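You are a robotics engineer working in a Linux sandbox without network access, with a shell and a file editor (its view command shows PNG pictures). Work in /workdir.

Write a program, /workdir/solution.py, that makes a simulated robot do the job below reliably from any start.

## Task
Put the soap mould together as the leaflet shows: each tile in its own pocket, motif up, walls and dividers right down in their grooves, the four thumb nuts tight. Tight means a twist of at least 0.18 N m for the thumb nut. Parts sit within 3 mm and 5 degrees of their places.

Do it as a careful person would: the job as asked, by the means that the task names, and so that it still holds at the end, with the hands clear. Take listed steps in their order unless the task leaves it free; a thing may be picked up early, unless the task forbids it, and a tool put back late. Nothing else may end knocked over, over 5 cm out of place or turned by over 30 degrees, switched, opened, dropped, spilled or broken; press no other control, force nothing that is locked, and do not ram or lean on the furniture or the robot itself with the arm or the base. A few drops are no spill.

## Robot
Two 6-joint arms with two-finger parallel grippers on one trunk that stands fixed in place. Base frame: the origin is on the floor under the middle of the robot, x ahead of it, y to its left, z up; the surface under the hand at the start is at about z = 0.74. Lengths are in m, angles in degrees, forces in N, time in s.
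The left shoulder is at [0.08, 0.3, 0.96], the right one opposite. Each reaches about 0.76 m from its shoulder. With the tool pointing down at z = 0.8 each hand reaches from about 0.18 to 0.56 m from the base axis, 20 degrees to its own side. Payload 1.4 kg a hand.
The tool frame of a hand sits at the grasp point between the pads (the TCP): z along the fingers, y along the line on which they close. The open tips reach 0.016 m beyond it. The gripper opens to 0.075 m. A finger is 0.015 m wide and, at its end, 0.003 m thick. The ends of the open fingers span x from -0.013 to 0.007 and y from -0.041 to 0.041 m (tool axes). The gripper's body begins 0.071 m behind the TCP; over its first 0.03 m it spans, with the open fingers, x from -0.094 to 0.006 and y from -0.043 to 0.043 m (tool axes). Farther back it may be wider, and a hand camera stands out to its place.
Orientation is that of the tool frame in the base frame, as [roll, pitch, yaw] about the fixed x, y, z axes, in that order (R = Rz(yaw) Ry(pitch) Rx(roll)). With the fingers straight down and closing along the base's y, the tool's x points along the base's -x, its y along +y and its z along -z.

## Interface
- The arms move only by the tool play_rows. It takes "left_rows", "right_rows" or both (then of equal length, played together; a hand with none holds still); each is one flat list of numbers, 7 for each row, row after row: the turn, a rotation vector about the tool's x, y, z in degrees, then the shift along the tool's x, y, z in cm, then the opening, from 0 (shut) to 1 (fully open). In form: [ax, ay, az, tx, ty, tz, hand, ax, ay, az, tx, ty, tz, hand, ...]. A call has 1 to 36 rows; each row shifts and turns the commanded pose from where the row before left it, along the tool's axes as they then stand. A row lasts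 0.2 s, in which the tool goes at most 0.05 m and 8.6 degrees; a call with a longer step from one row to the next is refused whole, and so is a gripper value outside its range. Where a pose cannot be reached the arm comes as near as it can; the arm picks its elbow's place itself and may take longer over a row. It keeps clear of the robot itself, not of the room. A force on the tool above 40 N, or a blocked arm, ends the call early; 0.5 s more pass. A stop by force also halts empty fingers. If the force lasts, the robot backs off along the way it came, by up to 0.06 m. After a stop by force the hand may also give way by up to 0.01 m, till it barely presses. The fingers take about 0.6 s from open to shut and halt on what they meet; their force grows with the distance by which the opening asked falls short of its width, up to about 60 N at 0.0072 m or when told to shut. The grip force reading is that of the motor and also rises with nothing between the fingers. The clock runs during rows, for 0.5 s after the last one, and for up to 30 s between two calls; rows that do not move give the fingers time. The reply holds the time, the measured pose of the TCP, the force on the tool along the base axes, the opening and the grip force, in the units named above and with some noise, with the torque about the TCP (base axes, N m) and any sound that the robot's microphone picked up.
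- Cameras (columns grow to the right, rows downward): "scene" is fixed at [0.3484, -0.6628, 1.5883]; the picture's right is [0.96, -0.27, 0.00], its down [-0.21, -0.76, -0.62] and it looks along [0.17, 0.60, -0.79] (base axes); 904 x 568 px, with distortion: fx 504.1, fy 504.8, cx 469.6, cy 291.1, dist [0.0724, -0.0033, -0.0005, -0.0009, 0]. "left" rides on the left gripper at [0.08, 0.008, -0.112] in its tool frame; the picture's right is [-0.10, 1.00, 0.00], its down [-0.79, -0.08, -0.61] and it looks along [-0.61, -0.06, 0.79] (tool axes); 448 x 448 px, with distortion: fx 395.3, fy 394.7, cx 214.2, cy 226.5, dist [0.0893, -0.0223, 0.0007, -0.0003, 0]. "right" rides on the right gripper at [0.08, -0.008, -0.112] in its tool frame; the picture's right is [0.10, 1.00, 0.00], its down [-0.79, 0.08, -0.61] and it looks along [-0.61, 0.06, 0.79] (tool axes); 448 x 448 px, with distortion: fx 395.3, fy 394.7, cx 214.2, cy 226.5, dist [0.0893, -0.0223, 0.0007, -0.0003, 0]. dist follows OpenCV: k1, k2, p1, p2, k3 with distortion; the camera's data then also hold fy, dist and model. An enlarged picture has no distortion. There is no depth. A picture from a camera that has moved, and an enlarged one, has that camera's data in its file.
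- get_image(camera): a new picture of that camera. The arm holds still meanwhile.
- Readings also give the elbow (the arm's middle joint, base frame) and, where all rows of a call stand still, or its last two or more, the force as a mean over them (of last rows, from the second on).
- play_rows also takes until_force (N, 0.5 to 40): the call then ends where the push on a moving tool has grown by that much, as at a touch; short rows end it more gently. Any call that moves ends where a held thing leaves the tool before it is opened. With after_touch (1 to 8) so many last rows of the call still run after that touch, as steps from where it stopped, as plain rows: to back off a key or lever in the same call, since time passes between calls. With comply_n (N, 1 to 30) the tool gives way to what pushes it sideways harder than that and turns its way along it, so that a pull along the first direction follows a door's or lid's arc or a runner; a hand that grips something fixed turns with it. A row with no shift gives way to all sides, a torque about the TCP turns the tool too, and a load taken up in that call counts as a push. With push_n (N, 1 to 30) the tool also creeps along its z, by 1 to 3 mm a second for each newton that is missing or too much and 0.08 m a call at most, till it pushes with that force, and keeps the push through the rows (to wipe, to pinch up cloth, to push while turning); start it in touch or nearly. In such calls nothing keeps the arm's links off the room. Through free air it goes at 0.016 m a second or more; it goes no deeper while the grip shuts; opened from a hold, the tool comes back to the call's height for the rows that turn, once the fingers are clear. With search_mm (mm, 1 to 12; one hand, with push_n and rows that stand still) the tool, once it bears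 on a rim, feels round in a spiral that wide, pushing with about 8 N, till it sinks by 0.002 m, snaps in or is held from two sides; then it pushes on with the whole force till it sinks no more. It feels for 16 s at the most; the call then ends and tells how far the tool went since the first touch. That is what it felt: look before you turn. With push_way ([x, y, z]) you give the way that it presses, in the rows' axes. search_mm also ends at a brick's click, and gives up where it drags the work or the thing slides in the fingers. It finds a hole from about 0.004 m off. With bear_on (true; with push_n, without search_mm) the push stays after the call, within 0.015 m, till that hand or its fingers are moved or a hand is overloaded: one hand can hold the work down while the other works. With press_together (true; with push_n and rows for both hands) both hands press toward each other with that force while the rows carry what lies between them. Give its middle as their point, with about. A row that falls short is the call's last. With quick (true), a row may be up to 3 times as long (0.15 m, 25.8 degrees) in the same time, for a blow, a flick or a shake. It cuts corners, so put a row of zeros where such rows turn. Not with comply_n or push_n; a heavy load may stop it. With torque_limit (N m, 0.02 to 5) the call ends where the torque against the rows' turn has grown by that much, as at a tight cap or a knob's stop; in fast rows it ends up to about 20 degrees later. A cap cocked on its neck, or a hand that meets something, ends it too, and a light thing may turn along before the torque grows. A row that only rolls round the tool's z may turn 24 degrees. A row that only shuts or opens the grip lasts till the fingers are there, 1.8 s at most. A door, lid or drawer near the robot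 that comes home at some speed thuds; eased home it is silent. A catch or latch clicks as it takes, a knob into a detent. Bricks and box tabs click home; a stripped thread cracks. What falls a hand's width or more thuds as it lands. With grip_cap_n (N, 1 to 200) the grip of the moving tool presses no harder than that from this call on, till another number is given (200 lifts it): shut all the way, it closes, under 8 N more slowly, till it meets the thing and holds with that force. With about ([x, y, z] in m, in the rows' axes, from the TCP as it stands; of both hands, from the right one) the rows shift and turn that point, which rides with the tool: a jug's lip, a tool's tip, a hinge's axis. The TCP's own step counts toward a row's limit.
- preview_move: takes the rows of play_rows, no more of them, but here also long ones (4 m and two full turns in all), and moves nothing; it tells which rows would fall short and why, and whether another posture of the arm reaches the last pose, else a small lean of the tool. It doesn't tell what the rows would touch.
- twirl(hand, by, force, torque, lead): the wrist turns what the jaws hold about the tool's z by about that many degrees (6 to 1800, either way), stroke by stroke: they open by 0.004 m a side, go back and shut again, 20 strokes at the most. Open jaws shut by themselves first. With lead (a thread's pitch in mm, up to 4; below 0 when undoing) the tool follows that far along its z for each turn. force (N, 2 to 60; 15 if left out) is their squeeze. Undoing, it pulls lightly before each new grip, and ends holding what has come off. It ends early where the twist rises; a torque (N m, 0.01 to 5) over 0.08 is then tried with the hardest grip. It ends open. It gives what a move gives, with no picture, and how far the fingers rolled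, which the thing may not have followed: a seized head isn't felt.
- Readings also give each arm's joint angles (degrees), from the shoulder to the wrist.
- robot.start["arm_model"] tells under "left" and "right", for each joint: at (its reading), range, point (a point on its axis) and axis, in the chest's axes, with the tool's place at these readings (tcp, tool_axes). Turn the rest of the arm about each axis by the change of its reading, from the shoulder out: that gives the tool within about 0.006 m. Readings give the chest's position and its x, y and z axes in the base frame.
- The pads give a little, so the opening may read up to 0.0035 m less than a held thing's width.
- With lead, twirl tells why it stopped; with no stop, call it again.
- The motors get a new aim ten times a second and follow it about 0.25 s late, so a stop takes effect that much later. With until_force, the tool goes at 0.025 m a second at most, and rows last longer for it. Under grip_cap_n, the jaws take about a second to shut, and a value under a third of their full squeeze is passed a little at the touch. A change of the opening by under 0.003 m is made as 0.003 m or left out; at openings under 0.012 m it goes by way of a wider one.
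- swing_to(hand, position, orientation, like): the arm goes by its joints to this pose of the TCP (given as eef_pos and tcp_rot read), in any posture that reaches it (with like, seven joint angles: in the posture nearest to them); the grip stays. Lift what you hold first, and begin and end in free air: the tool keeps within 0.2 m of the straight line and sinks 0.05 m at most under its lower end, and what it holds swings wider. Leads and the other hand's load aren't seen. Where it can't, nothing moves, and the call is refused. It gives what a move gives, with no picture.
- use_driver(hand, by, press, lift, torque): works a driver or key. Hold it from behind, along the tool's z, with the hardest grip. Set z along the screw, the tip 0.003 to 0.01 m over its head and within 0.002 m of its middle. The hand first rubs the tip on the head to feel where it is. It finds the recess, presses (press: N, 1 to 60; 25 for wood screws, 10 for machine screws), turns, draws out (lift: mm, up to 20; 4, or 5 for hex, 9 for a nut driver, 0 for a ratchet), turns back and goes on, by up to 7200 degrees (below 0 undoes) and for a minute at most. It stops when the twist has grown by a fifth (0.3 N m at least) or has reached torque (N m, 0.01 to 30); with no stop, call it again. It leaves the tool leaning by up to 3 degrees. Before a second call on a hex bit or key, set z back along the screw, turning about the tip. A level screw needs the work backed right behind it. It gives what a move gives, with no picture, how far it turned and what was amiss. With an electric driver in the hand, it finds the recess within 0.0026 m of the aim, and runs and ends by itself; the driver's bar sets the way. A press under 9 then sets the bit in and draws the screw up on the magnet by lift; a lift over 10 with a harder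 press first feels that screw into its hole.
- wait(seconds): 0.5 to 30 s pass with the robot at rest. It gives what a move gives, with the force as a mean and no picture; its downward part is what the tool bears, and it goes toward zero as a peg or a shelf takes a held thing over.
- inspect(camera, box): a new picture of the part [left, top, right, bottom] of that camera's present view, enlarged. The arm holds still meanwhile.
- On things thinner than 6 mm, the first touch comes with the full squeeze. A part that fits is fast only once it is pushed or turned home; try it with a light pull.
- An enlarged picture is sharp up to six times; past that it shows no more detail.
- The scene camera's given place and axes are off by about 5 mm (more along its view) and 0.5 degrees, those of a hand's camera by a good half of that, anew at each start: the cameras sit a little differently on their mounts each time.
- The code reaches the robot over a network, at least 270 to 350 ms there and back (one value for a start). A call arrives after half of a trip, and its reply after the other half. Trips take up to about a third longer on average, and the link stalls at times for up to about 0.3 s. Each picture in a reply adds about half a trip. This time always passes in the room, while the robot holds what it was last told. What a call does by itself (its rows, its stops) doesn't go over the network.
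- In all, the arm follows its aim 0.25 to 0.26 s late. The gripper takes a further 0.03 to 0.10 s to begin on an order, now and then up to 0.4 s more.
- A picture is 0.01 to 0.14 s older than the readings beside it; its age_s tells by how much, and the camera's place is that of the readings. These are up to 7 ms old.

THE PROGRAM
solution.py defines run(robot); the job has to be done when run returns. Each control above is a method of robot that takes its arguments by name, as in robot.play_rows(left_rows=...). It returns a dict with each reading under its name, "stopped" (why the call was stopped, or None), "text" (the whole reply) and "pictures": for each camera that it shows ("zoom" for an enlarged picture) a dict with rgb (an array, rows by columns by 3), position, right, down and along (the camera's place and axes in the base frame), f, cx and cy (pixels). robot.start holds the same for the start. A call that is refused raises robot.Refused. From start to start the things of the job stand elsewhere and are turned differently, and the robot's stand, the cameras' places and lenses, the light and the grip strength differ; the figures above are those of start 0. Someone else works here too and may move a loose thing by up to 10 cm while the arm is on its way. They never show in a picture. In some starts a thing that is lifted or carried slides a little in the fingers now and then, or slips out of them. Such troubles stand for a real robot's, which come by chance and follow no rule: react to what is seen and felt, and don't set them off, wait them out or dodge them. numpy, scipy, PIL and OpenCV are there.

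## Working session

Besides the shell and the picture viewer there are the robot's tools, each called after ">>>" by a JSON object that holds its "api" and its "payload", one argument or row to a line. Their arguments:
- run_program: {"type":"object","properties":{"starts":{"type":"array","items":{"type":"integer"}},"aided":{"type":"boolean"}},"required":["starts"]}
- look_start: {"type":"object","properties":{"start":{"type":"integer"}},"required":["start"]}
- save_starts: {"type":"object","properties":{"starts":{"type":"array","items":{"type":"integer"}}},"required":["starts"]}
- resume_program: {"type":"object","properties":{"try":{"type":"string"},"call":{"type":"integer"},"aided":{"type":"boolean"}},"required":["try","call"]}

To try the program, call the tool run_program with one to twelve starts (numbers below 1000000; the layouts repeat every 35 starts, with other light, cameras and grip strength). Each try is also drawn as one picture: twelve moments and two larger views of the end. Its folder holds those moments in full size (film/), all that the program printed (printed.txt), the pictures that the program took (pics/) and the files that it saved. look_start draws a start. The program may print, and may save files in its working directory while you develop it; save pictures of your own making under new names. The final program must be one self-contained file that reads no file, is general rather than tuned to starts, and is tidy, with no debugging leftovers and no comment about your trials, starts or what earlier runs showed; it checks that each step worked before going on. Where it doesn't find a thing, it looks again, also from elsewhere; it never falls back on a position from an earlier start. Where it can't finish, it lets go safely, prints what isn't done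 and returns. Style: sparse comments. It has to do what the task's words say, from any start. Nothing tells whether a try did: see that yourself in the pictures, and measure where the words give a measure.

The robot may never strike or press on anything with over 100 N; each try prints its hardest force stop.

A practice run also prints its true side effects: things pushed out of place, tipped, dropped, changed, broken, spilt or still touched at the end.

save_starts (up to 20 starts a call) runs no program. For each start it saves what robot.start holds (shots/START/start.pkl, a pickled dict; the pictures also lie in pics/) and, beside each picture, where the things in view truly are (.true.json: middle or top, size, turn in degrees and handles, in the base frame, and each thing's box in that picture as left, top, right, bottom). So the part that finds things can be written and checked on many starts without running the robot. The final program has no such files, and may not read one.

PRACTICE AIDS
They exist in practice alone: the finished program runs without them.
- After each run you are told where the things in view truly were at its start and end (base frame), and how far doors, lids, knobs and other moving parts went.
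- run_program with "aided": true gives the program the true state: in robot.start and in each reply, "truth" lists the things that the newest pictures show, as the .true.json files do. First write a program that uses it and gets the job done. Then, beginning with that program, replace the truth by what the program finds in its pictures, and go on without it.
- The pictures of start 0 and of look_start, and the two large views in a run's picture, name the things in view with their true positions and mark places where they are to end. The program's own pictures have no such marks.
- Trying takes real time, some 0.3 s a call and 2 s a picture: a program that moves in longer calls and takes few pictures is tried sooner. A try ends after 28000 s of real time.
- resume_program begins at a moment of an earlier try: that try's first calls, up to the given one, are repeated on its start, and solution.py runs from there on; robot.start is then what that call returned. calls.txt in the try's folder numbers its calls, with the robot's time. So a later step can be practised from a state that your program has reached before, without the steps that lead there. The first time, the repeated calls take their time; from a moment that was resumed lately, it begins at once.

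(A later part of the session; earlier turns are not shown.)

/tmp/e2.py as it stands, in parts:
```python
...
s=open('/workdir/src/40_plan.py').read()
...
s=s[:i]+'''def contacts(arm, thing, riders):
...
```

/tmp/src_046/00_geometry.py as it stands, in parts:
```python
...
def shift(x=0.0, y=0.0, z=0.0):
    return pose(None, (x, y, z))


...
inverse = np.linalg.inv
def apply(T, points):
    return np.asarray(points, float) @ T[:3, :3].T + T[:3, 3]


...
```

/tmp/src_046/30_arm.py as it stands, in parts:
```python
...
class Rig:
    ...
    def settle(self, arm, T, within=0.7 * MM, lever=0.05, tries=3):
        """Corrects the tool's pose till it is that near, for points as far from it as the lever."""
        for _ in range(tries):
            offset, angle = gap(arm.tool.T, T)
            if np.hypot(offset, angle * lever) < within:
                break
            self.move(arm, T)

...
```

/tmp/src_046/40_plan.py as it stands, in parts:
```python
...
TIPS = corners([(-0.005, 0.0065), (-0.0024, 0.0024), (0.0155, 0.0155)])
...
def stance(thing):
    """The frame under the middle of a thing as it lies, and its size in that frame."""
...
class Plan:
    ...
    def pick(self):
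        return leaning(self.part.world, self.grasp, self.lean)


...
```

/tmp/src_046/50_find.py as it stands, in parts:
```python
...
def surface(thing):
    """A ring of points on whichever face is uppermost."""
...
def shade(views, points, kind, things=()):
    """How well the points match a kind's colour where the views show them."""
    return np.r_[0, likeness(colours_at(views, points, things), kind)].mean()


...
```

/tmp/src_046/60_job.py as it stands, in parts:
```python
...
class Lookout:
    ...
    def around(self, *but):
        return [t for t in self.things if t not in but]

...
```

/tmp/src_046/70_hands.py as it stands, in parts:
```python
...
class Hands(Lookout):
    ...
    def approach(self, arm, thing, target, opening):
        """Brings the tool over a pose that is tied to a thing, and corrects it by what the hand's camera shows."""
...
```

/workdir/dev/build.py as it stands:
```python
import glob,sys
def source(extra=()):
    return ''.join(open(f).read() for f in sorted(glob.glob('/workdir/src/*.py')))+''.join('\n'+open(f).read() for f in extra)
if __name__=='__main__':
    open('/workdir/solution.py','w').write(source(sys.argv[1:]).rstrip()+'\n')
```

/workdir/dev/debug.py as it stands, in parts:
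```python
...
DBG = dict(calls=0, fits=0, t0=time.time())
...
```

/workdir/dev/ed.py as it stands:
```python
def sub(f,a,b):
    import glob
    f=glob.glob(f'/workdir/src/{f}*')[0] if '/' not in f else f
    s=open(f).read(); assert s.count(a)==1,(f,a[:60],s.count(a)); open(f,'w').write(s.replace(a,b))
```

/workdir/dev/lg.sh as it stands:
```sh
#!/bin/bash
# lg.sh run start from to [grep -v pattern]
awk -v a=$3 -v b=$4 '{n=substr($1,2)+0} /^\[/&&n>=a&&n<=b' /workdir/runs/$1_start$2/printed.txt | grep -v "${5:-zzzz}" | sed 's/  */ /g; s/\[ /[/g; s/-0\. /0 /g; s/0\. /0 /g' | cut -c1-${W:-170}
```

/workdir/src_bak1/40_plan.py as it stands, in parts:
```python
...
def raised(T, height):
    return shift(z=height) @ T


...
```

View /workdir/pics/s.png

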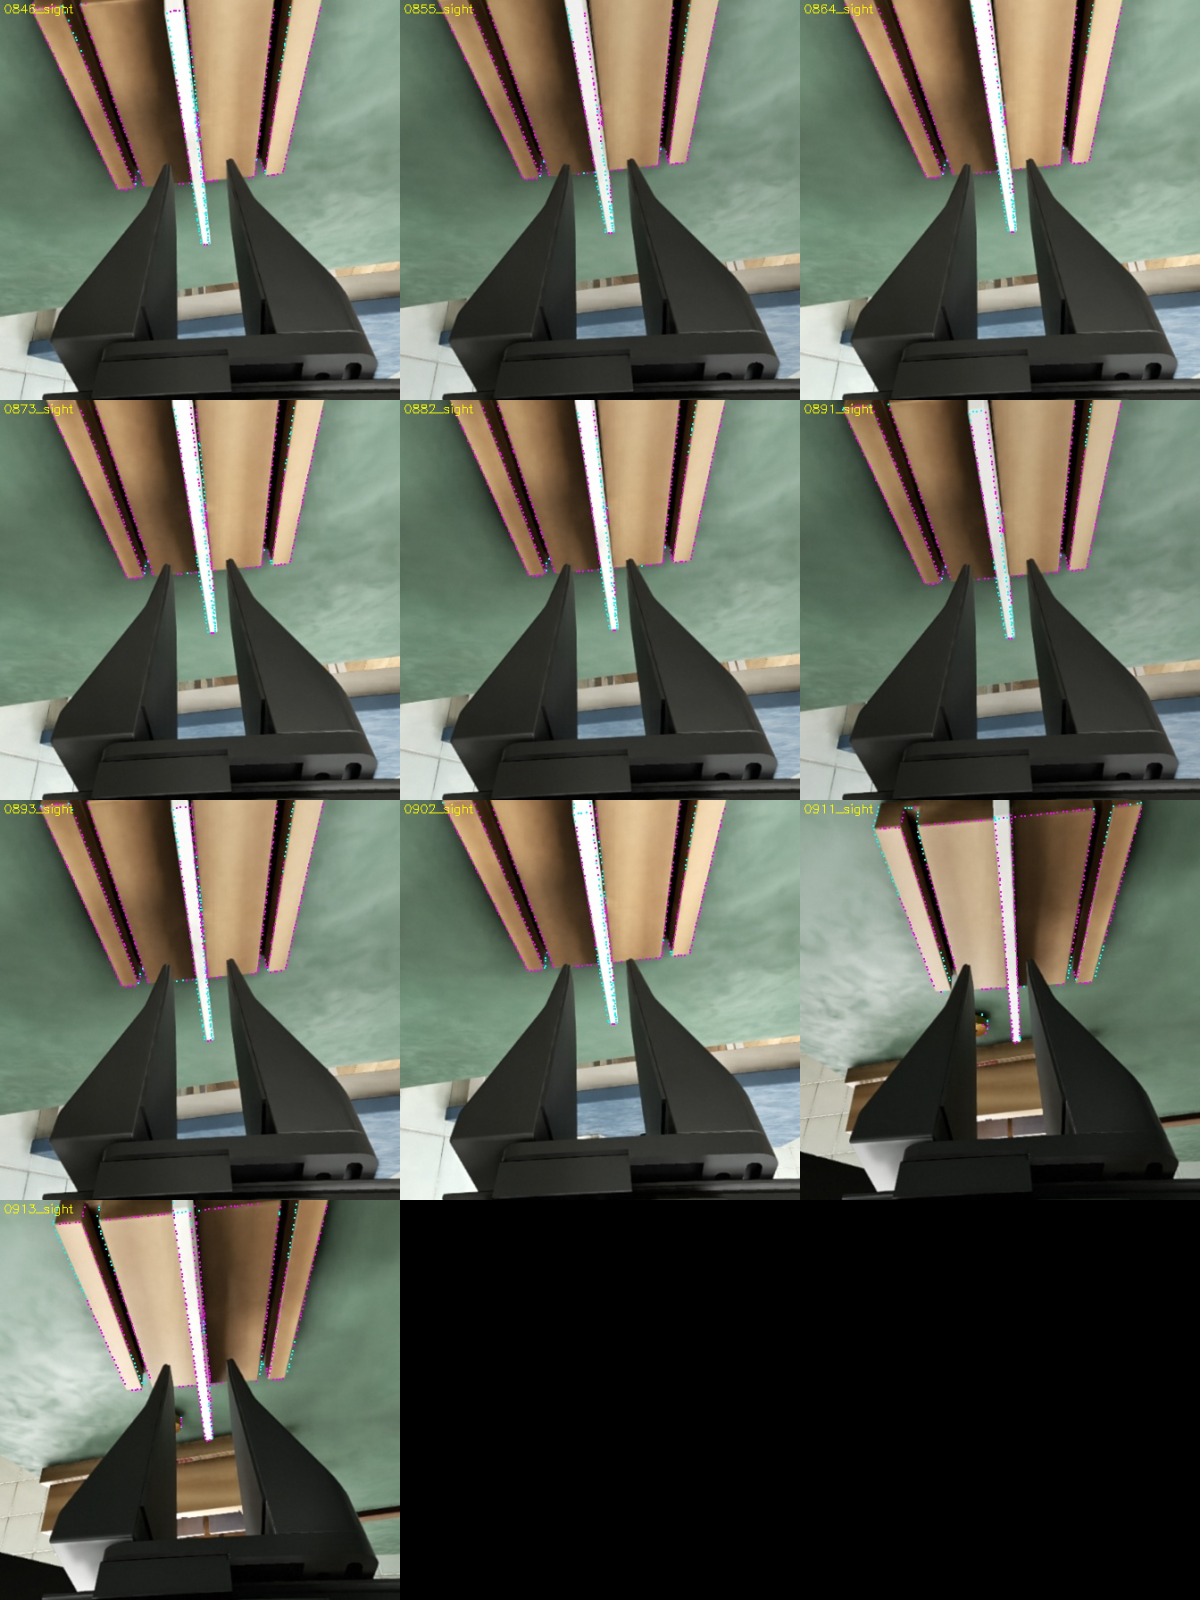

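```bash
cd /workdir && PYTHONPATH=dev python - <<'E'
from ed import sub
sub('60',"""        gone += [thing] * int(support < (0.45 if thing.kind == 'nut' else 0.55) or points < 12)
""","""        glaring = 'divider' in thing.kind and shade([view], surface(thing), thing.kind, self.around(thing)) > 0.35
        gone += [thing] * int(support < (0.3 if glaring else 0.45 if thing.kind == 'nut' else 0.55) or points < 12)
""")
sub('70',"""        T = self.approach(arm, part, way.pick, way.opening)
        F, size = stance(part)
        rig.settle(arm, raised(T, F[2, 3] + size[2] + 0.003 - apply(T, TIPS)[:, 2].min()), 0.001, tries=2)
""","""        F, size = stance(part)
        depth = size[2] + 0.003 - apply(inverse(F) @ way.pick(), TIPS)[:, 2].min()
        clear = lambda: shift(*depth * stance(part)[0][:3, 2]) @ way.pick()
        self.approach(arm, part, lambda: raised(clear(), -depth), way.opening)
        T, F = way.pick(), stance(part)[0]
        rig.settle(arm, clear(), 0.001, tries=2)
""")
E
cat src/30_arm.py; sed -n 260,574p src/40_plan.py
```

```text
# ---------------------------------------------------------------- the arms

LIMITS = np.array([(-148, 173), (-88, 118), (2, 175), (-88, 88), (2, 178), (-118, 118)]) * DEG
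STRAIGHTEST, ELBOW_PLAY = 26 * DEG, 8.5 * DEG
SLACK = np.array([0.7, 0.6, 0.8, 1.2, 1.6, 1.5]) * DEG
WIDEST = 0.075


class Trouble(Exception):
    """A step did not work."""


def camera_pose(picture):
    return pose(np.c_[picture['right'], picture['down'], picture['along']], picture['position'])


def hand_things(T, opening):
    return [Thing('hand', T)] + [Thing('finger', T @ np.diag([1, side, 1, 1]) @ shift(y=opening / 2)) for side in (1, -1)]


class Arm:
    """The readings' kinematics, and a calibrated copy of them that tells where the tool truly is."""

    def __init__(self, name):
        self.name, self.side = name, 1 if name == 'left' else -1
        s = self.side
        self.foot = np.array([0.06, 0.3 * s, 0.96])
        self.pivots = self.foot + [(0, 0, 0), (0.02, 0, 0), (0.02, 0, 0.264), (-0.04, 0, 0.509), (-0.04, 0, 0.583),
                                   (-0.04, 0, 0.583), (0.004, -0.1663 * s, 0.583)]
        self.axes = np.array([(0, 0, -s), (0, 1, 0), (0, 1, 0), (0, 1, 0), (-s, 0, 0), (0, 1, 0)], float)
        self.home = pose(np.array([(1, 0, 0), (0, 0, -s), (0, s, 0)]), self.pivots[6])
        self.screws = np.zeros((6, 4, 4))
        for screw, axis, pivot in zip(self.screws, self.axes, self.pivots):
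            screw[:3, :3], screw[:3, 3] = np.cross(np.eye(3), axis), np.cross(pivot, axis)
        along = unit(np.array([-0.6092, -0.0596 * s, 0.7908]))
        right = unit(np.cross(along, UP))
        self.tool = Node(np.eye(4))
        self.camera = Node(pose(np.c_[right, np.cross(along, right), along], (0.08, 0.0078 * s, -0.112)), self.tool)
        self.q = self.read = self.aim = self.aimed = self.opening = self.held = self.way = self.width = None
        self.asked, self.tries = WIDEST, 0
        self.forget()

    def forget(self):
        self.sightings, self.flaws, self.doubt, self.fix = [], np.zeros(48), np.eye(48), np.eye(4)
        self.links = self.flawed_links(self.flaws)

    def flawed_links(self, flaws):
        """Each link is a little out of shape, and each joint reads off."""
        twists = flaws[:42].reshape(7, 6) * np.vstack([spread(10, 0.4), [spread(0.8, 0.15)] * 5, spread(1.5, 0.3)])
        twists[:6, 3:] += self.axes * (flaws[42:] * (0.7, 0.7, 1, 3, 2, 2) * DEG)[:, None]
        twists[:2, 4] += np.array([-0.7, 0.8]) * DEG
        return [shift(*p) @ from_twist(x) @ shift(*-p) for p, x in zip(self.pivots, twists)]

    def forward(self, q, links=None):
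        q = np.asarray(q)[..., None, None]
        T = np.eye(4)
        for i, screw in enumerate(self.screws):
            if links:
                T = T @ links[i]
            T = T @ (np.eye(4) + np.sin(q[..., i, :, :]) * screw + (1 - np.cos(q[..., i, :, :])) * screw @ screw)
        return (T @ links[6] if links else T) @ self.home

    def limbs(self, q):
        T, parts = np.eye(4), []
        for kind, screw, angle in zip((None, 'upper arm', 'forearm', 'wrist'), self.screws, self.true_posture(q, self.links)):
            T = T @ (np.eye(4) + np.sin(angle) * screw + (1 - np.cos(angle)) * screw @ screw)
            parts += [Thing(kind, T @ shift(*self.foot))] if kind else []
        return parts

    def body(self):
        return self.limbs(self.q) + hand_things(self.tool.T, self.opening)

    def backward(self, T):
        x, z = T[..., :3, 0], T[..., :3, 2]
        wrist = T[..., :3, 3] - 0.1663 * z - 0.044 * x - self.foot
        out = unit(wrist * (1, 1, 0))
        dot = lambda a, b: (a * b).sum(-1)
        pitch = np.arctan2(dot(z, out), z[..., 2]) % (2 * np.pi)
        level = out * np.cos(pitch)[..., None] - UP * np.sin(pitch)[..., None]
        r, h = dot(wrist, out) - 0.02 - 0.074 * np.sin(pitch), wrist[..., 2] - 0.074 * np.cos(pitch)
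        upper, fore = 0.264, np.hypot(0.06, 0.245)
        bend = np.arccos(np.clip((r * r + h * h - upper ** 2 - fore ** 2) / (2 * upper * fore), -1, 1))
        q2 = np.arctan2(r, h) - np.arctan2(fore * np.sin(bend), upper + fore * np.cos(bend))
        q3 = bend + np.arctan2(0.06, 0.245)
        return np.stack([-self.side * np.arctan2(out[..., 1], out[..., 0]), q2, q3, pitch - q2 - q3,
                         np.arccos(np.clip(-self.side * dot(z, np.cross(UP, out)), -1, 1)),
                         -self.side * np.arctan2(dot(np.cross(level, x), z), dot(level, x))], -1)

    def true_posture(self, q, links):
        """The wrist sags, and the elbow is never farther from its reading than its play."""
        sagged, pitch = np.array(q), np.sum(q[..., 1:4], -1)
        sagged[..., 3] += 0.8 * DEG * np.sin(pitch)
        sagged[..., 4] -= 0.5 * DEG * np.cos(pitch) * np.cos(q[..., 4])
        true = self.backward(self.forward(sagged, links))
        excess = np.clip(true[..., 2], q[..., 2] - ELBOW_PLAY, q[..., 2] + ELBOW_PLAY) - true[..., 2]
        return true + excess[..., None] * (0, -0.49, 1, -0.51, 0, 0)

    def truly(self, q):
        return self.fix @ self.forward(self.true_posture(q, self.links))

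    def solve(self, T):
        """The joint readings at which the tool truly has this pose (or these poses)."""
        q = true = self.backward(inverse(self.fix) @ np.asarray(T))
        for _ in range(5):
            q = q + wrap(true - self.true_posture(q, self.links))
        q[..., 2] = np.where(true[..., 2] < STRAIGHTEST - ELBOW_PLAY, 0, q[..., 2])
        return q

    def ease(self, q):
        """How far the posture is from the nearest joint limit and from the stretched arm."""
        return np.minimum(np.minimum(q - LIMITS[:, 0], LIMITS[:, 1] - q).min(-1) - 2 * DEG, q[..., 2] - STRAIGHTEST)

    def first_reached(self, poses):
        return poses[np.minimum(self.ease(self.solve(poses)), -3 * DEG).argmax()]

    def pivoted(self):
        """How far the part in the hand has turned between the pads."""
        return gap(self.held.T @ self.way.grasp, np.eye(4))[1]

    def take(self, read):
        self.read = read
        self.tool.T = self.truly(self.q) @ inverse(self.forward(self.q)) @ read

    def keep_fix(self):
        """Keeps what a fit has made of the tool's pose as a correction for the moves nearby."""
        fitted = self.tool.T
        self.fix = np.eye(4)
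        self.take(self.read)
        self.fix, self.tool.T = fitted @ inverse(self.tool.T), fitted

    def linearise(self, q):
        """The camera's pose, and how it changes with the flaws."""
        C = self.forward(self.true_posture(q, self.links)) @ self.camera.T
        back = inverse(C)
        D = np.array([back @ self.forward(self.true_posture(q, self.flawed_links(self.flaws + step))) @ self.camera.T
                      for step in 1e-3 * np.eye(48)])
        return C, np.moveaxis(np.concatenate([D[..., :3, 3], D[..., (2, 0, 1), (1, 2, 0)]], -1), 0, -1) / 1e-3

    def camera_doubt(self, q):
        J = self.linearise(q)[1]
        return J @ self.doubt @ np.swapaxes(J, -1, -2) + np.diag(spread(0.8, 0.15) ** 2)

    def learn(self, camera, covariance):
        """Takes the camera's fitted pose as a sighting, and fits the flaws to all sightings."""
        seen = camera @ inverse(self.read @ self.camera.T) @ self.forward(self.q) @ self.camera.T
        self.sightings.append((self.q, seen, inverse(np.linalg.cholesky(covariance + np.diag(spread(0.6, 0.12) ** 2)))))
        qs, seen, whiten = map(np.array, zip(*self.sightings))
        for _ in range(2):
            C, J = self.linearise(qs)
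            r = np.einsum('nij,nj->ni', whiten, [to_twist(D) for D in inverse(C) @ seen])
            w = 1 / np.sqrt(1 + (r * r).mean(1) / 9) if _ else np.ones(len(r))
            J, r = (w[:, None, None] * whiten @ J).reshape(-1, 48), (w[:, None] * r).ravel()
            self.doubt = inverse(J.T @ J + np.eye(48))
            self.flaws = self.flaws + self.doubt @ (J.T @ r - self.flaws)
            self.links = self.flawed_links(self.flaws)
        self.take(self.read)


class Rig:
    """Talks to the robot."""

    def __init__(self, robot):
        self.robot = robot
        self.left, self.right = self.arms = Arm('left'), Arm('right')
        self.scene = Node(camera_pose(robot.start['pictures']['scene']))
        self.update(robot.start)
        for arm in self.arms:
            arm.aimed = arm.read

    def other(self, arm):
        return self.arms[arm is self.left]

    def update(self, reply):
        self.reply = reply
        for arm in self.arms:
            roll, pitch, yaw = np.array(reply[arm.name + '_tcp_rot']) * DEG
            arm.q = np.delete(reply[arm.name + '_joint angles'], 2) * DEG
            arm.take(pose(turn((0, 0, yaw)) @ turn((0, pitch, 0)) @ turn((roll, 0, 0)), reply[arm.name + '_eef_pos']))
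            arm.opening = reply[arm.name + '_opening']
            arm.aim = arm.read
        return reply

    def play(self, paths, onward=False, **options):
        """Plays paths of poses, given as the readings would have them, and tells why they were stopped, if so.

        A path makes up for the error that the last one left, unless it goes onward from where that one aimed."""
        for arm in paths if onward else ():
            arm.aim = arm.aimed
        paths = {arm: line(arm.aim, path[0], 0.04, 8 * DEG) + list(path[1:]) for arm, path in paths.items()}
        count = max(map(len, paths.values()))
        for first in range(0, count, 36):
            rows, aims = {}, {}
            for arm, path in paths.items():
                poses = [arm.aim] + [path[min(i, len(path) - 1)] for i in range(first, min(first + 36, count))]
                steps = np.array([to_twist(inverse(a) @ b) for a, b in zip(poses, poses[1:])])
                table = np.c_[steps[:, 3:] / DEG, steps[:, :3] * 100, np.full(len(steps), arm.asked / WIDEST)]
                rows[arm.name + '_rows'], aims[arm] = np.round(table, 5).ravel().tolist(), poses[-1]
            stopped = self.update(self.robot.play_rows(**rows, **options))['stopped']
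            if 'meet the other arm' in self.reply['text']:
                raise Trouble("the arms are in each other's way")
            for arm, aim in aims.items():
                arm.aimed = arm.read if stopped else aim
            for arm in self.arms:
                if arm.held and arm.opening < 0.6 * arm.width:
                    raise Trouble(f'the {arm.held.name} slipped out of the fingers')
            if stopped:
                return stopped
            for arm in aims if first + 36 < count else ():
                arm.aim = arm.aimed

    def rows_through(self, arm, postures, step):
        """Poses for a way through these postures, straight in the joints' space."""
        path, last = [], arm.q
        for q in postures:
            fine = arm.forward(np.linspace(last, q, 9))
            lengths = [max(np.array(gap(a, b)) / (step, step * 7.5 * DEG / 0.04)) for a, b in zip(fine, fine[1:])]
            path += list(arm.forward(np.linspace(last, q, int(8 * max(lengths)) + 2)[1:]))
            last = q
        return path

    def rows_along(self, arm, poses, step):
        """Poses for a way that is truly straight between these poses."""
        path = [arm.tool.T]
        for T in poses:
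            path += line(path[-1], T, step)
        return self.reachable(arm, path[1:])

    def reachable(self, arm, poses):
        """True poses as the readings would have them."""
        postures = arm.solve(poses)
        if arm.ease(postures).min() < -6 * DEG:
            raise Trouble(f'the {arm.name} arm cannot reach there')
        return list(arm.forward(postures))

    def follow(self, paths, **options):
        stopped = self.play(paths, **options)
        if stopped:
            raise Trouble(stopped)

    def move(self, arm, *poses, step=0.02, **options):
        self.follow({arm: self.rows_along(arm, poses, step)}, **options)

    def settle(self, arm, T, within=0.7 * MM, lever=0.05, tries=3):
        """Corrects the tool's pose till it is that near, for points as far from it as the lever."""
        for _ in range(tries):
            offset, angle = gap(arm.tool.T, T)
            if np.hypot(offset, angle * lever) < within:
                break
            self.move(arm, T)

    def way_in(self, arm, T):
        """Poses that lead up and come down to this one from the same side in every joint, so that friction and play act alike."""
        q, above = arm.solve([T, raised(T, 0.01)])
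        way = (above - q) * (0, 1, 1, 1, 0, 0)
        way = np.where(way < 0, -1, 1) * np.clip(abs(way), SLACK, 4 * DEG)
        clear = [raised(arm.aim, T[2, 3] - arm.tool.T[2, 3] + 0.004)] * int(arm.tool.T[2, 3] < T[2, 3])
        return clear + line(clear[0] if clear else arm.aim, arm.forward(q + way), 0.02) + list(arm.forward(q + np.outer((1, 0.5, 0), way)))

    def trim(self, arm, share, touching):
        """Lets the next move make up for only a share of the last one's error and, after a touch, hardly press any harder."""
        arm.aim = between(arm.aimed, arm.read, share)
        arm.aim[2, 3] = min(arm.read[2, 3], arm.aimed[2, 3] + (0.001 if touching else np.inf))

    def grip(self, widths, **options):
        for arm, width in widths.items():
            arm.asked = float(np.clip(width, 0, WIDEST))
        self.play({arm: [arm.aimed] * (3 if arm.asked == 0 else 1) for arm in widths}, onward=True, **options)

    def picture(self, camera, box=None):
        if box is None:
            return self.robot.get_image(camera=camera)['pictures'][camera]
        return self.robot.inspect(camera=camera, box=[int(round(b)) for b in box])['pictures']['zoom']

    def look(self, arm, box=None):
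        return View(self.picture(arm.name, box), arm.camera, self.other(arm).body()).mask_gripper(arm.opening)


def plans(arm, part, things, goals=None, entry=0.0, at=None, offered=False):
    """Ways to take a part, where it lies or as it is offered upright, and to put it at one of the goals; the likeliest first."""
    lying = Thing(part.kind, np.eye(4) if offered else part.world if at is None else at)
    F, (_, width, height) = stance(lying)
    tips, _, most = GRIPS[part.kind]
    if not upright(lying):
        tips, most = np.interp(height / MM, *(((15, 20), (1.2, 5)) if part.kind == 'nut' else ((5, 18, 50), (1, 6, 33)))), 0
    leans, easy_lean, widening = np.arange(-most, most + 1, 4) * DEG if not offered else np.zeros(1), 7 * DEG, 0.02
    righting = not offered and at is None and propped(part)
    if righting:
        tips, leans, easy_lean, widening = 26, np.linspace(0, np.arctan2(-F[2, 1], F[2, 2]), 6), 25 * DEG, 0.028
    grasps, cost = grasps_of(part.kind, round(tips, 1), not upright(lying) or lying.world[2, 2] < 0.98)
    grasps = inverse(lying.world) @ F @ grasps
    widths = np.where((abs(grasps[:, 2, 1]) > 0.5) & (part.kind == 'nut'), part.shape.size[2], width)
    cost = np.where(abs(grasps[:, 2, 1] * grasps[:, :2, 1].T).max(0) > 0.15, np.inf, cost + whim(part, len(cost)))
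    others = [t for t in things if t is not part]
< truncated lines 294-344 >
...take it over, and the part's pose meanwhile."""
    gives = list(itertools.islice(plans(giver, part, things), 40))
    takes = list(itertools.islice(plans(taker, part, things, goals, entry, offered=True), 60)) if gives else []
    meetings = np.array([pose(turn(unit(RNG.normal(size=3)) * np.pi * RNG.random() ** 0.4), p) @ shift(z=-part.shape.size[2] / 2)
                         for p in RNG.uniform((0.38, -0.14, TABLE + 0.11), (0.55, 0.14, TABLE + 0.27), (3000, 3))])

    @functools.lru_cache(maxsize=None)
    def ease(way):
        return way.arm.ease(way.arm.solve([meetings @ way.grasp, meetings @ way.grasp @ shift(z=-0.05)])).min(0)

    tried = 0
    for give, take in sorted(itertools.product(gives, takes), key=lambda pair: pair[0].cost + pair[1].cost):
        hand = hand_things(give.grasp, give.width) + hand_things(give.grasp, give.opening)
        if min(clearance(shift(z=9) @ take.grasp, hand_points(w), [Thing(t.kind, shift(z=9) @ t.T) for t in hand])
               for w in (take.width, take.opening)) < 0.003:
            continue
        both = np.minimum(ease(give), ease(take))
        for i in np.argsort(meetings[:, 2, 3] - np.minimum(both, 16 * DEG))[:30]:
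            if both[i] > 8 * DEG and clearance(meetings[i], PART_POINTS[part.kind], [t for t in things if t is not part], 0.02) > 0.015 and all(
                    clearance(meetings[i] @ a.grasp, hand_points(a.opening), things + b.arm.limbs(b.arm.solve(meetings[i] @ b.grasp))) > 0.01
                    for a, b in ((give, take), (take, give))):
                return give, take, meetings[i]
        tried += 1
        if tried == 15:
            break
    return None


class Slot:
    """A place in the base's frame: what goes there, and the poses that it may have."""

    def __init__(self, name, x, y, z, *yaws):
        self.name, self.kind = name, 'tile' if name in POCKETS else name
        self.poses = [flat(x * MM, y * MM, z * MM, yaw * DEG) for yaw in yaws]
        self.part, self.tight = None, False

    @property
    def done(self):
        return self.part is not None and (self.tight or self.kind != 'nut')


NUT_SEAT, PITCH = (PLATE + 60) * MM, MM / (2 * np.pi)


def leaflet():
    return [
        [Slot(colour, x, y, PLATE - POCKET_DEPTH, 90, -90) for colour, (x, y) in sorted(POCKETS.items(), key=lambda p: abs(p[1][0]))],
        [Slot('long wall', 0, y, PLATE, 180 * (y > 0)) for y in (83.5, -83.5)],
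        [Slot('end wall', x, 0, PLATE, np.sign(x) * 90) for x in (89, -89)],
        [Slot('long divider', 0, 0, PLATE, 0, 180)],
        [Slot('cross divider', x, 0, PLATE, 90, -90) for x in (28.5, -28.5)],
        [Slot('bar', x, 0, PLATE + 50, 90, -90) for x in (104, -104)],
        [Slot('nut', x, y, STUD_TOP - ENTRY['nut'] / MM, *range(0, 360, 20)) for x, y in STUDS],
    ]


def nut_pose(nut, yaw, tilt):
    return tip_pose(yaw, tilt, nut.world[:3, 3] + UP * GRIPS['nut'][0] * MM, 0.006)


def strokes(arms, nut):
    """The arm and tilt that turn a nut farthest in one stroke; the headings at which strokes begin and end, and the hand comes down."""
    options = []
    for arm, tilt, bend in itertools.product(arms, np.array([0, 8, 15, 22, 30, 36]) * DEG, (8 * DEG, 14 * DEG)):
        yaws = np.angle(planar(nut.world)[0] - complex(*arm.foot[:2])) + np.arange(150, -150, -3) * DEG
        poses = np.array([nut_pose(nut, yaw, tilt) for yaw in yaws])
        q = arm.solve([poses, raised(poses, HOVER)])
        on, over = arm.ease(q)
        good = (on > 4 * DEG) & (q[0, :, 2] > STRAIGHTEST + bend) & off_deck(poses, 0.003)
        for fine, run in itertools.groupby(range(len(yaws)), good.__getitem__):
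            run = list(run)
            entry = max(run[:len(run) // 2 + 1], key=lambda i: min(over[i], 5 * DEG))
            if fine and len(run) > 10 and over[entry] > -2 * DEG:
                worth = 3 * DEG * len(run) - 1.5 * tilt + 6 * bend + 0.3 * whim(nut)
                options.append((worth, arm, tilt, yaws[run[0]], yaws[run[-1]], yaws[entry]))
    if not options:
        raise Trouble('no hand can turn a nut there')
    return max(options, key=lambda option: option[0])[1:]


# ---------------------------------------------------------------- moving things about on the table (places are complex numbers)

def planar(T):
    return complex(T[0, 3], T[1, 3]), yaw_of(T)


def footprint(thing):
    F, size = stance(thing)
    return apply(F, grid((-size[0] / 2, size[0] / 2), (-size[1] / 2, size[1] / 2), (0, 0), step=0.012))[:, :2] @ (1, 1j)


def gaps(size, spots, yaws, things):
    """The gaps between each thing and a rectangle at each of these places."""
    rows = np.zeros((len(things), len(spots)))
    for row, thing in zip(rows, things):
        local = (footprint(thing) - spots[:, None]) * np.exp(-1j * (yaws + 0 * spots.real))[:, None]
        row[:] = np.hypot(np.maximum(abs(local.real) - size[0] / 2, 0), np.maximum(abs(local.imag) - size[1] / 2, 0)).min(1)
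    return rows


def border(things):
    """The outline, anticlockwise, of the part of the table that the things lie on, with a margin to the left and right."""
    points = np.concatenate([footprint(t) + side for t in things for side in (0.05j, -0.05j)])
    return cv2.convexHull(np.c_[points.real, points.imag].astype(np.float32))[:, 0] @ (1, 1j)


def overhang(outline, size, spots, yaws):
    ends = spots[:, None] + np.exp(1j * (yaws + 0 * spots.real))[:, None] * (np.array(rectangle(*size[:2])) @ (1, 1j))
    sides = np.roll(outline, -1) - outline
    return -((ends[..., None] - outline) * np.conj(sides) / abs(sides)).imag.min((1, 2))


def awkwardness(arms, kind, spots, yaws, limit=0.48):
    """How hard it is to reach a part at these places: the tool can lean out along the part, but not across it."""
    out = np.array([spots - complex(*arm.foot[:2]) for arm in arms])
    gain = 0.035 if kind == 'nut' else 0.14 * abs(np.cos(np.angle(out) - yaws)) ** 1.3
    return (np.maximum((abs(out) - gain).min(0) - limit, 0) / 0.012) ** 2 + (np.maximum(0.3 - spots.real, 0) / 0.015) ** 2


def trouble_of_moving(things):
    return np.array([1e4 if t.parent else {'nut': 2, 'tile': 3, 'bar': 8, 'end wall': 15, 'long wall': 15}.get(t.kind, 1e4) for t in things])


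def base_target(base, needs, things, outline):
    """A place for the base at which the arms reach all the open slots, and the things that are in the way there."""
    here, yaw = planar(base.world)
    spots = np.r_[here, RNG.uniform((0.38, -0.09), (0.56, 0.09), (2500, 2)) @ (1, 1j)]
    yaws = yaw + np.r_[0, RNG.uniform(-1, 1, 2500)]
    cost = 4 * (spots != here) + abs(spots - here) / 0.1 + abs(yaws - yaw) / 0.5
    cost += (np.maximum(overhang(outline, base.shape.size, spots, yaws) - 0.012, 0) / 0.003) ** 2
    cost += (np.maximum(0.42 - spots.real, 0) / 0.015) ** 2
    for slot, detours in needs:
        offset, angle = planar(slot.poses[0])
        hard = {arm: awkwardness([arm], slot.kind, spots + offset * np.exp(1j * yaws), yaws + angle) for arm in detours}
        cost += np.min([hard[arm] + 5 * np.maximum(hard[arm] - 7, 0) + detours[arm] for arm in detours], 0)
    best = np.r_[0, np.argsort(cost)[:1000]]
    spots, yaws, cost = spots[best], yaws[best], cost[best]
    room = np.array([gaps(base.shape.size, here + s * (spots - here), yaw + s * (yaws - yaw), things) for s in np.linspace(0, 1, 9)])
    blocking = (room.min(0) < np.minimum(0.01, room[0] - 0.003)) | (room[-1] < np.minimum(0.014, room[0] - 0.003))
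    i = (cost + trouble_of_moving(things) @ blocking).argmin()
    return flat(spots[i].real, spots[i].imag, TABLE, yaws[i]), [t for t, b in zip(things, blocking[:, i]) if b]


def base_drag(arms, base, target, studs, things):
    """For each hand a stud to pinch and the tool's pose there, such that together they can take the base to the target."""
    path = np.array([between(base.world, target, s) for s in np.linspace(0, 1, 5)])
    attitudes = list(itertools.product(np.arange(-60, 61, 15) * DEG, np.arange(0, 46, 7.5) * DEG))
    options = {arm: [] for arm in arms}
    for arm, stud in itertools.product(arms, studs):
        poses = np.array([[tip_pose(yaw, tilt, apply(B, stud), 0.007) for yaw, tilt in attitudes] for B in path])
        cost = strain(arm, poses, HOVER).max(0) + [(tilt / 0.4) ** 2 + (yaw + 0.15 * arm.side) ** 2 for yaw, tilt in attitudes]
        for i in np.argsort(cost)[:20]:
            if cost[i] < np.inf and all(clearance(T, hand_points(0.026), things + [Thing('base', B)]) > 0.002 for T, B in zip(poses[:, i], path)):
                stages = [*poses[::-2, i], *raised(poses[::4, i], 0.04)]
                options[arm].append((cost[i], stud, poses[0, i], [arm.limbs(arm.solve(T))[1:] + hand_things(T, 0.026) for T in stages]))
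    for pair in sorted(itertools.product(*options.values()), key=lambda pair: pair[0][0] + pair[1][0]):
        (_, one, _, left), (_, other, _, right) = pair
        if one is not other and all(apart(a, b) > 0.018 and apart(b, a) > 0.018 for a, b in zip(left, right)):
            return {arm: option[1:3] for arm, option in zip(arms, pair)}
    return None


def free_places(part, things, outline, cost_of):
    """Poses on the table for a part as it lies, with room round them; the cheapest first."""
    F, size = stance(part)
    spots, yaws = RNG.uniform((0.25, -0.58), (0.58, 0.58), (3000, 2)) @ (1, 1j), RNG.uniform(-np.pi, np.pi, 3000)
    cost = cost_of(spots, yaws) + abs(spots - planar(F)[0]) / 0.15 + (np.maximum(0.34 - spots.real, 0) / 0.03) ** 2
    cost += 0.4 * wrap(yaws - yaw_of(F)) ** 2
    cost += (np.maximum(overhang(outline, size, spots, yaws) - 0.005, 0) / 0.004) ** 2
    others = [t for t in things if t is not part]
    wanted = np.array([0.06 if t.kind == 'base' else 0.04 if stance(t)[1][2] > 0.03 else 0.025 for t in others])[:, None]
    room = gaps(size, spots, yaws, others)
    cost += np.where(room.min(0) > 0.012, ((np.maximum(1 - room / wanted, 0) / 0.2) ** 2).max(0), np.inf)
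    return [flat(spots[i].real, spots[i].imag, TABLE, yaws[i]) @ inverse(F) @ part.world for i in np.argsort(cost)[:40] if cost[i] < 50]


def touching(arm, points, count):
    """Poses in which the shut fingertips' lowest corner is at one of the points."""
    spots = RNG.choice(points, count)
    azimuth, tilt, roll = RNG.uniform((-0.7, 0, -2), (0.7, 0.95, 2), (count, 3)).T
    azimuth += np.arctan2(*(spots - arm.foot).T[1::-1])
    poses = np.array([downward(a, t) @ flat(0, 0, 0, r) for a, t, r in zip(azimuth, tilt, roll)])
    tips = poses[:, :3, :3] @ TIPS.T
    poses[:, :3, 3] = spots - tips[np.arange(count), :, tips[:, 2].argmin(1)]
    return poses, tilt


def contacts(arm, thing, riders):
    """Points for the fingertips behind a divider or an end, with the way to pull from there, or on top, with none."""
    F, size = stance(thing)
    if riders:
        back = F[:3, 1] * np.sign(F[:3, 1] @ (F[:3, 3] - arm.foot))
        first = min((t.world[:3, 3] - F[:3, 3]) @ back for t in riders)
        if first < 0.02:
            yield np.array([F[:3, 3] + back * (first + d) + UP * 0.041 + F[:3, 0] * s
                            for d in (0.016, 0.02, 0.024) for s in (-0.006, 0, 0.006)]), complex(*-back[:2])
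    for end in () if grounded(thing) else (1, -1):
        points = apply(F, grid((0.008, 0.016), (-0.008, 0.008), (0, 0), step=0.004) * end + size / 2 * (end, 0, 1))
        yield np.maximum(np.vstack([points - UP * depth for depth in (0.008, 0.011)]), (0, -1, TABLE + 0.002)), complex(*-end * F[:2, 0])
    inner = size[:2] / 2 - np.minimum(size[:2] / 2, (0.022, 0.01))
    patch = grid(*np.outer(np.minimum(inner, 0.008), (-1, 1)), (size[2],) * 2, step=0.004)
    for x, y in itertools.product(*(np.arange(-n, n + 1) * 0.037 for n in inner // 0.037)):
        yield apply(F, patch + (x, y, 0)), 0


def trailing(lever, radius, pulls):
    """How far a thing's middle moves, and how far it turns, when it is dragged by a point at this lever."""
    angle = np.angle(lever * np.conj(pulls))
    turns = 2 * np.arctan(np.tan(angle / 2) * np.exp(-abs(lever * pulls) / (radius ** 2 + abs(lever) ** 2))) - angle
    return pulls + lever * (1 - np.exp(1j * turns)), turns


def slide_plan(arm, thing, riders, points, hook, things, outline, cost_of):
    """A lower cost; the touch with shut fingers at one of the points and the move that give it; what is in the way."""
    poses, tilt = touching(arm, points, 4000)
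    start, effort, cloud = strain(arm, poses, 0.02), (tilt / 0.35) ** 2, hand_points(0)
    good = np.argsort(start + effort)[:min(np.isfinite(start).sum(), 700)]
    if not len(good):
        return None
    poses, start, effort = poses[good], start[good], effort[good]
    F, size = stance(thing)
    here, yaw = planar(F)
    others = [t for t in things if t is not thing and t not in riders]
    headings = np.angle(hook) + RNG.uniform(-1, 1, 1500) * (np.pi if not hook else 0.3 * bool(riders))
    pulls = np.r_[0, RNG.uniform(0.02, 0.24, 1500) * np.exp(1j * headings)]
    lever = (complex(*points.mean(0)[:2]) - here) * (not hook)
    course = [trailing(lever, np.hypot(*size[:2]) / 2, s * pulls) for s in np.linspace(0, 1, 9)]
    moves, turns = course[-1]
    room = np.min([[gaps(stance(t)[1], planar(stance(t)[0])[0] + m, yaw + a, others) for m, a in course] for t in [thing] + riders], 0)
    blocking = room.min(0) < np.minimum(0.012, room[0] - 0.002)
    crowding = np.where(blocking, 0, np.maximum(0.03 - room[-1], 0) / 0.01).max(0) ** 2
    cost = cost_of(moves, turns) + abs(pulls) / 0.15 + 3 * abs(turns) + crowding + trouble_of_moving(others) @ blocking
    cost += 0 if grounded(thing) else 9 * np.exp(-abs(moves) / 0.04)
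    beyond = overhang(outline, size, here + moves, yaw + turns)
    cost[beyond > max(beyond[0], 0) + 0.02] = np.inf
    free = functools.lru_cache(None)(lambda i: clearance(raised(poses[i], 0.003), cloud, things) > (0.003 if hook else 0.001))
    better = [k for k in np.argsort(cost) if cost[k] < 0.8 * cost[0] - 0.5]
    for k in [better[int(rank) - 1] for rank in np.unique(np.geomspace(1, len(better), 24).round())] if better else ():
        staying = [t for t, b in zip(others, blocking[:, k]) if not b]
        pull = np.array([pulls[k].real, pulls[k].imag, 0])
        if not grounded(thing) and in_sight(F[:3, 3] + 99 * (pull + UP * 0.4 * abs(pulls[k])), inner_points(thing), staying).mean() < 0.9:
            continue
        ways = np.array([shift(*s * pull) @ poses for s in (0.25, 0.5, 0.75, 1)])
        total = np.maximum(strain(arm, ways[1::2], 0.02).max(0), start) + effort
        for i in itertools.islice(filter(free, np.argsort(total)[:np.isfinite(total).sum()]), 12):
            if all(clearance(T, cloud, [DECK, *staying], table=False) > 0.004 for T in ways[:, i]):
                move = shift(moves[k].real, moves[k].imag) @ about(F[:3, 3], UP * turns[k])
                return cost[k] + total[i] / 4 + abs(lever) / 0.05, inverse(thing.world) @ poses[i], move, [t for t in others if t not in staying]
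    return None
```

```bash
cd /workdir && cat > dev/o.py <<'E'
DBG['limit']=7000
DBG['until']=lambda job: sum(s.done for s in job.slots)>=1
E
python dev/build.py dev/debug.py dev/main.py dev/o.py && python -c "import ast;ast.parse(open('solution.py').read())" && wc solution.py
```

```text
  2883  19312 151936 solution.py
```

>>> {"api": "run_program", "payload": {
  "starts": [117]
}}

```text
start 117: the program ran to its end; ended at 708 s after 244 calls; force stops 0; side effects: sm tile yellow is still touched; picture: runs/046_start117/film.png
truly, at the start (base frame, m): mould base middle [0.567, -0.09, 0.786], turned -24.0 degrees; pink motif tile middle [0.467, -0.397, 0.747], turned -86.0 degrees; yellow motif tile middle [0.365, -0.532, 0.747], turned 122.0 degrees; teal motif tile middle [0.461, -0.286, 0.747], turned -106.0 degrees; purple motif tile middle [0.346, -0.276, 0.747], turned -138.0 degrees; orange motif tile middle [0.48, -0.5, 0.747], turned 68.0 degrees; blue motif tile middle [0.368, -0.412, 0.747], turned -110.0 degrees; long wall middle [0.33, 0.249, 0.765], turned 91.0 degrees; end wall middle [0.435, 0.194, 0.765], turned 97.0 degrees; cross divider middle [0.692, 0.224, 0.771], turned -79.0 degrees; clamp bar middle [0.56, -0.38, 0.745], turned -90.0 degrees; long wall middle [0.381, 0.248, 0.765], turned 93.0 degrees; end wall middle [0.519, 0.261, 0.765], turned -93.0 degrees; cross divider middle [0.732, 0.231, 0.771], turned -79.0 degrees; clamp bar middle [0.719, -0.414, 0.745], turned -33.0 degrees; long divider middle [0.653, 0.216, 0.771], turned -79.0 degrees
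truly, at the end (base frame, m): mould base middle [0.433, -0.02, 0.786], turned -2.0 degrees; pink motif tile middle [0.467, -0.397, 0.747], turned -86.0 degrees; yellow motif tile middle [0.365, -0.531, 0.772], turned 122.0 degrees; teal motif tile middle [0.461, -0.286, 0.747], turned -106.0 degrees; purple motif tile middle [0.346, -0.276, 0.747], turned -138.0 degrees; orange motif tile middle [0.48, -0.5, 0.747], turned 68.0 degrees; blue motif tile middle [0.368, -0.412, 0.747], turned -110.0 degrees; long wall middle [0.33, 0.249, 0.765], turned 91.0 degrees; end wall middle [0.435, 0.194, 0.765], turned 97.0 degrees; cross divider middle [0.692, 0.224, 0.771], turned -79.0 degrees; clamp bar middle [0.56, -0.38, 0.745], turned -90.0 degrees; long wall middle [0.381, 0.248, 0.765], turned 93.0 degrees; end wall middle [0.519, 0.261, 0.765], turned -93.0 degrees; cross divider middle [0.732, 0.231, 0.771], turned -79.0 degrees; clamp bar middle [0.719, -0.414, 0.745], turned -33.0 degrees; long divider middle [0.653, 0.216, 0.771], turned -79.0 degrees
lean 0 tilt 5 at -1 open 68
[236 608s]  fit sight 0.84/182 orange 0.77/57 [ 0.2 -0.1  0.   0.   0.  -0.2]|yellow 0.88/124 [ 0.2 -0.7  0.   0.   0.   0.5] [-0.1  0.  -0.8 -0.   0.1  0. ]
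[238 610s]  fit sight 0.84/183 orange 0.77/57 [-0.   0.3  0.   0.   0.  -0.1]|yellow 0.87/126 [-0.2 -0.2  0.   0.   0.  -0.1] [-0.2  0.2  0.1 -0.1  0.  -0. ]
[244 614s] stop
[244 614s] END 1 done; MB 276 cpu 270
                                                                                                                                                                                                                                                                                                                                                                                                                                                                                                                                                                                                                                                                                                                                                                                                                                                                                                                                                                                                                                                                                                                                                                                                                                                                                                                                                                                                                                                                                                                                                                                                                                                                                                                                                                                                                                                                                                                                                                                                                                                                                                                                                                                    .
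```

```bash
cd /workdir; W=230 bash dev/lg.sh 046 117 0 250 "TEXT\|fit calibrate" | head -120
```

```text
[0 0s] > recover
[4 2s] > spot_base
[7 7s] > calibrate left
[21 29s] > calibrate right
[34 52s] > search
[95 338s] found purple(0.337,-0.284,0.740,-48) orange(0.472,-0.508,0.740,158) yellow(0.358,-0.541,0.740,33) pink(0.459,-0.406,0.740,4) teal(0.452,-0.295,0.740,-15) blue(0.360,-0.421,0.740,160) long wall(0.372,0.241,0.740,93) long 
[95 338s] > arrange
[95 339s] > pick left nut(0.328,0.083,0.740,0) cost 0.0 lean 0 tilt 5 at -0 open 42
[97 352s] fit sight 0.83/265 long wall 0.77/82 [-0.3 -0.3 0 0 0 -0.3]|long wall 0.91/124 [-0.6 0.9 0 0 0 -0.1]|nut 0.74/59 [-1.2 -1. 0 0 0 -0.2] [0 0.4 -0.7 0.2 0.1 0 ]
[99 353s] fit sight 0.81/252 long wall 0.75/72 [-0.2 0.5 0 0 0 0.1]|long wall 0.91/114 [-0.1 -0.2 0 0 0 -0.2]|nut 0.76/60 [-0.3 0 0 0 0 0 ] [-0.2 0.2 -0.3 0.1 0 0 ]
[104 357s] > put_down left (0.427,0.345,0.740,14)
[106 363s] fit watch 0.90/58 nut 0.90/58 [1.4 -1.4 -1.5 -0.5 -0.5 0 ]
[110 367s] fit sight 0.85/294 long wall 0.94/149 [0.4 0 0 0 0 0.2]|end wall 0.57/32 [0 0.9 0 0 0 -0.2]|end wall 0.88/51 [-0.9 -0.5 0 0 0 0.4] [0.2 -0.1 -1.2 0 0 0 ]
[110 368s] > pick left nut(0.353,0.004,0.740,0) cost 0.0 lean 0 tilt 5 at -0 open 42
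[112 370s] fit sight 0.66/110 nut 0.68/62 [-0.1 1.4 0 0 0 0 ]|nut 0.63/48 [0.8 0.3 0 0 0 0 ] [0 -0.3 -1.6 0 -0.1 0 ]
[114 371s] fit sight 0.68/114 nut 0.68/63 [0.1 -0.2 0 0 0 0 ]|nut 0.67/51 [0.2 -1. 0 0 0 0 ] [0.2 0.3 0.1 0 -0.1 0 ]
[118 375s] > put_down left (0.483,0.380,0.740,40)
[120 381s] fit watch 0.93/61 nut 0.93/61 [1.5 -0.8 -1.3 -0.4 -1.1 0 ]
[124 385s] fit sight 0.80/167 end wall 0.84/51 [-0.6 2.1 0 0 0 -0.4]|nut 0.80/50 [4.2 0.1 0 0 0 0 ]|nut 0.78/64 [-2.7 1.3 0 0 0 0.4] [1.5 0.1 1.9 -0.2 -0.1 0.1]
[124 385s] > pick right nut(0.361,-0.085,0.740,0) cost 0.0 lean 0 tilt 5 at -0 open 42
[127 389s] fit sight 0.88/157 base 0.90/93 [-0.6 0 0 0 0 -0.1]|nut 0.84/63 [-1.6 0.7 0 0 0 0.2] [-0.1 -0.3 0.8 0.3 -0.2 0 ]
[129 390s] fit sight 0.84/149 base 0.88/85 [-0.6 0.8 0 0 0 0.1]|nut 0.79/63 [-0.3 0.2 0 0 0 0 ] [0.1 -0.4 0.8 0.1 -0.1 0 ]
[135 395s] > put_down right (0.414,-0.223,0.740,-51)
[137 400s] fit watch 0.93/61 nut 0.93/61 [1. 1.1 -2.3 0.7 -1. 0 ]
[141 404s] fit sight 0.83/243 base 0.88/95 [0.4 -0.5 0 0 0 0.2]|purple 0.80/22 [-1. 0 0 0 0 -0.1]|teal 0.76/62 [-0.6 1.7 0 0 0 -0.2] [-0.1 -0.4 1.3 -0.2 0 0 ]
[141 404s] > drag_base (0.428,-0.023,0.740,1)
[144 409s] fit sight 0.74/398 base 0.74/398 [0.9 0.6 0 0 0 -0.2]|nut 0.00/0 [0 0 0 0 0 -0.] [0.3 0 0.6 0.3 -0.1 -0.1]
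[146 412s] fit sight 0.91/458 base 0.92/414 [0.4 -0.7 0 0 0 -0.2]|nut 0.81/44 [0.6 0.2 0 0 0 0 ] [0.2 0.1 -0.3 -0.1 0.1 0 ]
[153 422s] fit sight 0.87/386 base 0.88/342 [4.4 -12.3 0 0 0 -5.9]|long wall 0.00/0 [0 0 0 0 0 -0.]|long wall 0.00/0 [0 0 0 0 0 -0.] [0.6 0.4 0.7 0.1 0 -0.2]
[153 422s] > drag_base (0.433,-0.007,0.740,2)
[156 428s] fit sight 0.80/604 base 0.80/332 [0.5 -2. 0 0 0 -0.3]|long wall 0.77/119 [0.1 -0.1 0 0 0 -0.2]|long wall 0.80/100 [0.6 0.3 0 0 0 0.1] [-0.2 0.1 -2.2 0.2 0.1 0 ]
[158 430s] fit sight 0.90/382 base 0.91/339 [1.4 -0.2 0 0 0 -0.1]|long wall 0.00/0 [0 0 0 0 0 -0.]|long wall 0.00/0 [0 0 0 0 0 0.] [0.5 0.2 -0.3 0 0.1 0 ]
[165 437s] fit sight 0.54/322 base 0.54/322 [1.1 4.4 0 0 0 -8.1]|long wall 0.00/0 [0 0 0 0 0 -0.]|long wall 0.00/0 [0 0 0 0 0 0.] [-0.1 -0.4 -0.2 0.2 0 -0.1]
[165 437s] > lose base(0.433,-0.007,0.740,2)
[165 437s] !! in drag_base the base is not where it was
[165 437s] > recover
[167 438s] > search
[208 530s] > lose blue(0.360,-0.421,0.740,160)
[222 589s] found base(0.432,-0.032,0.740,-7) cross divider(0.724,0.223,0.746,101) LOST []
[222 589s] misfit [1.5 4.4 -1.9 -1.9 -0.1 0.2] xy 4.5 z -2.8..-1.0
[222 589s] > arrange
[222 589s] > drag_base (0.420,-0.026,0.740,-1)
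[224 595s] fit sight 0.85/601 long wall 0.82/91 [-1.7 1.2 0 0 0 -0.2]|long wall 0.86/82 [0.5 1. 0 0 0 -0.3]|end wall 0.88/76 [-0.6 -0.7 0 0 0 -0.1] [-0.4 0.5 -2. -0.1 0 0 ]
[226 597s] fit sight 0.94/147 long wall 0.00/0 [0 0 0 0 0 -0.]|long wall 0.00/0 [0 0 0 0 0 0.]|end wall 0.00/0 [0 0 0 0 0 -0.] [0.3 0.8 -0.6 -0.2 0 0 ]
[233 604s] fit sight 0.94/201 long wall 0.00/0 [0 0 0 0 0 0.]|long wall 0.00/0 [0 0 0 0 0 -0.]|end wall 0.00/0 [0 0 0 0 0 -0.] [0.1 -1.8 1.3 0.3 0.2 0 ]
[233 604s] misfit [-2.7 1.6 -2.6 -1.2 1.2 -0.6] xy 3.0 z -3.9..-1.3
[233 604s] > pick right yellow(0.357,-0.540,0.740,32) cost 1.6 lean 0 tilt 5 at -1 open 68
[236 608s] fit sight 0.84/182 orange 0.77/57 [0.2 -0.1 0 0 0 -0.2]|yellow 0.88/124 [0.2 -0.7 0 0 0 0.5] [-0.1 0 -0.8 0 0.1 0 ]
[238 610s] fit sight 0.84/183 orange 0.77/57 [0 0.3 0 0 0 -0.1]|yellow 0.87/126 [-0.2 -0.2 0 0 0 -0.1] [-0.2 0.2 0.1 -0.1 0 0 ]
[244 614s] stop
[244 614s] END 1 done; MB 276 cpu 270
```

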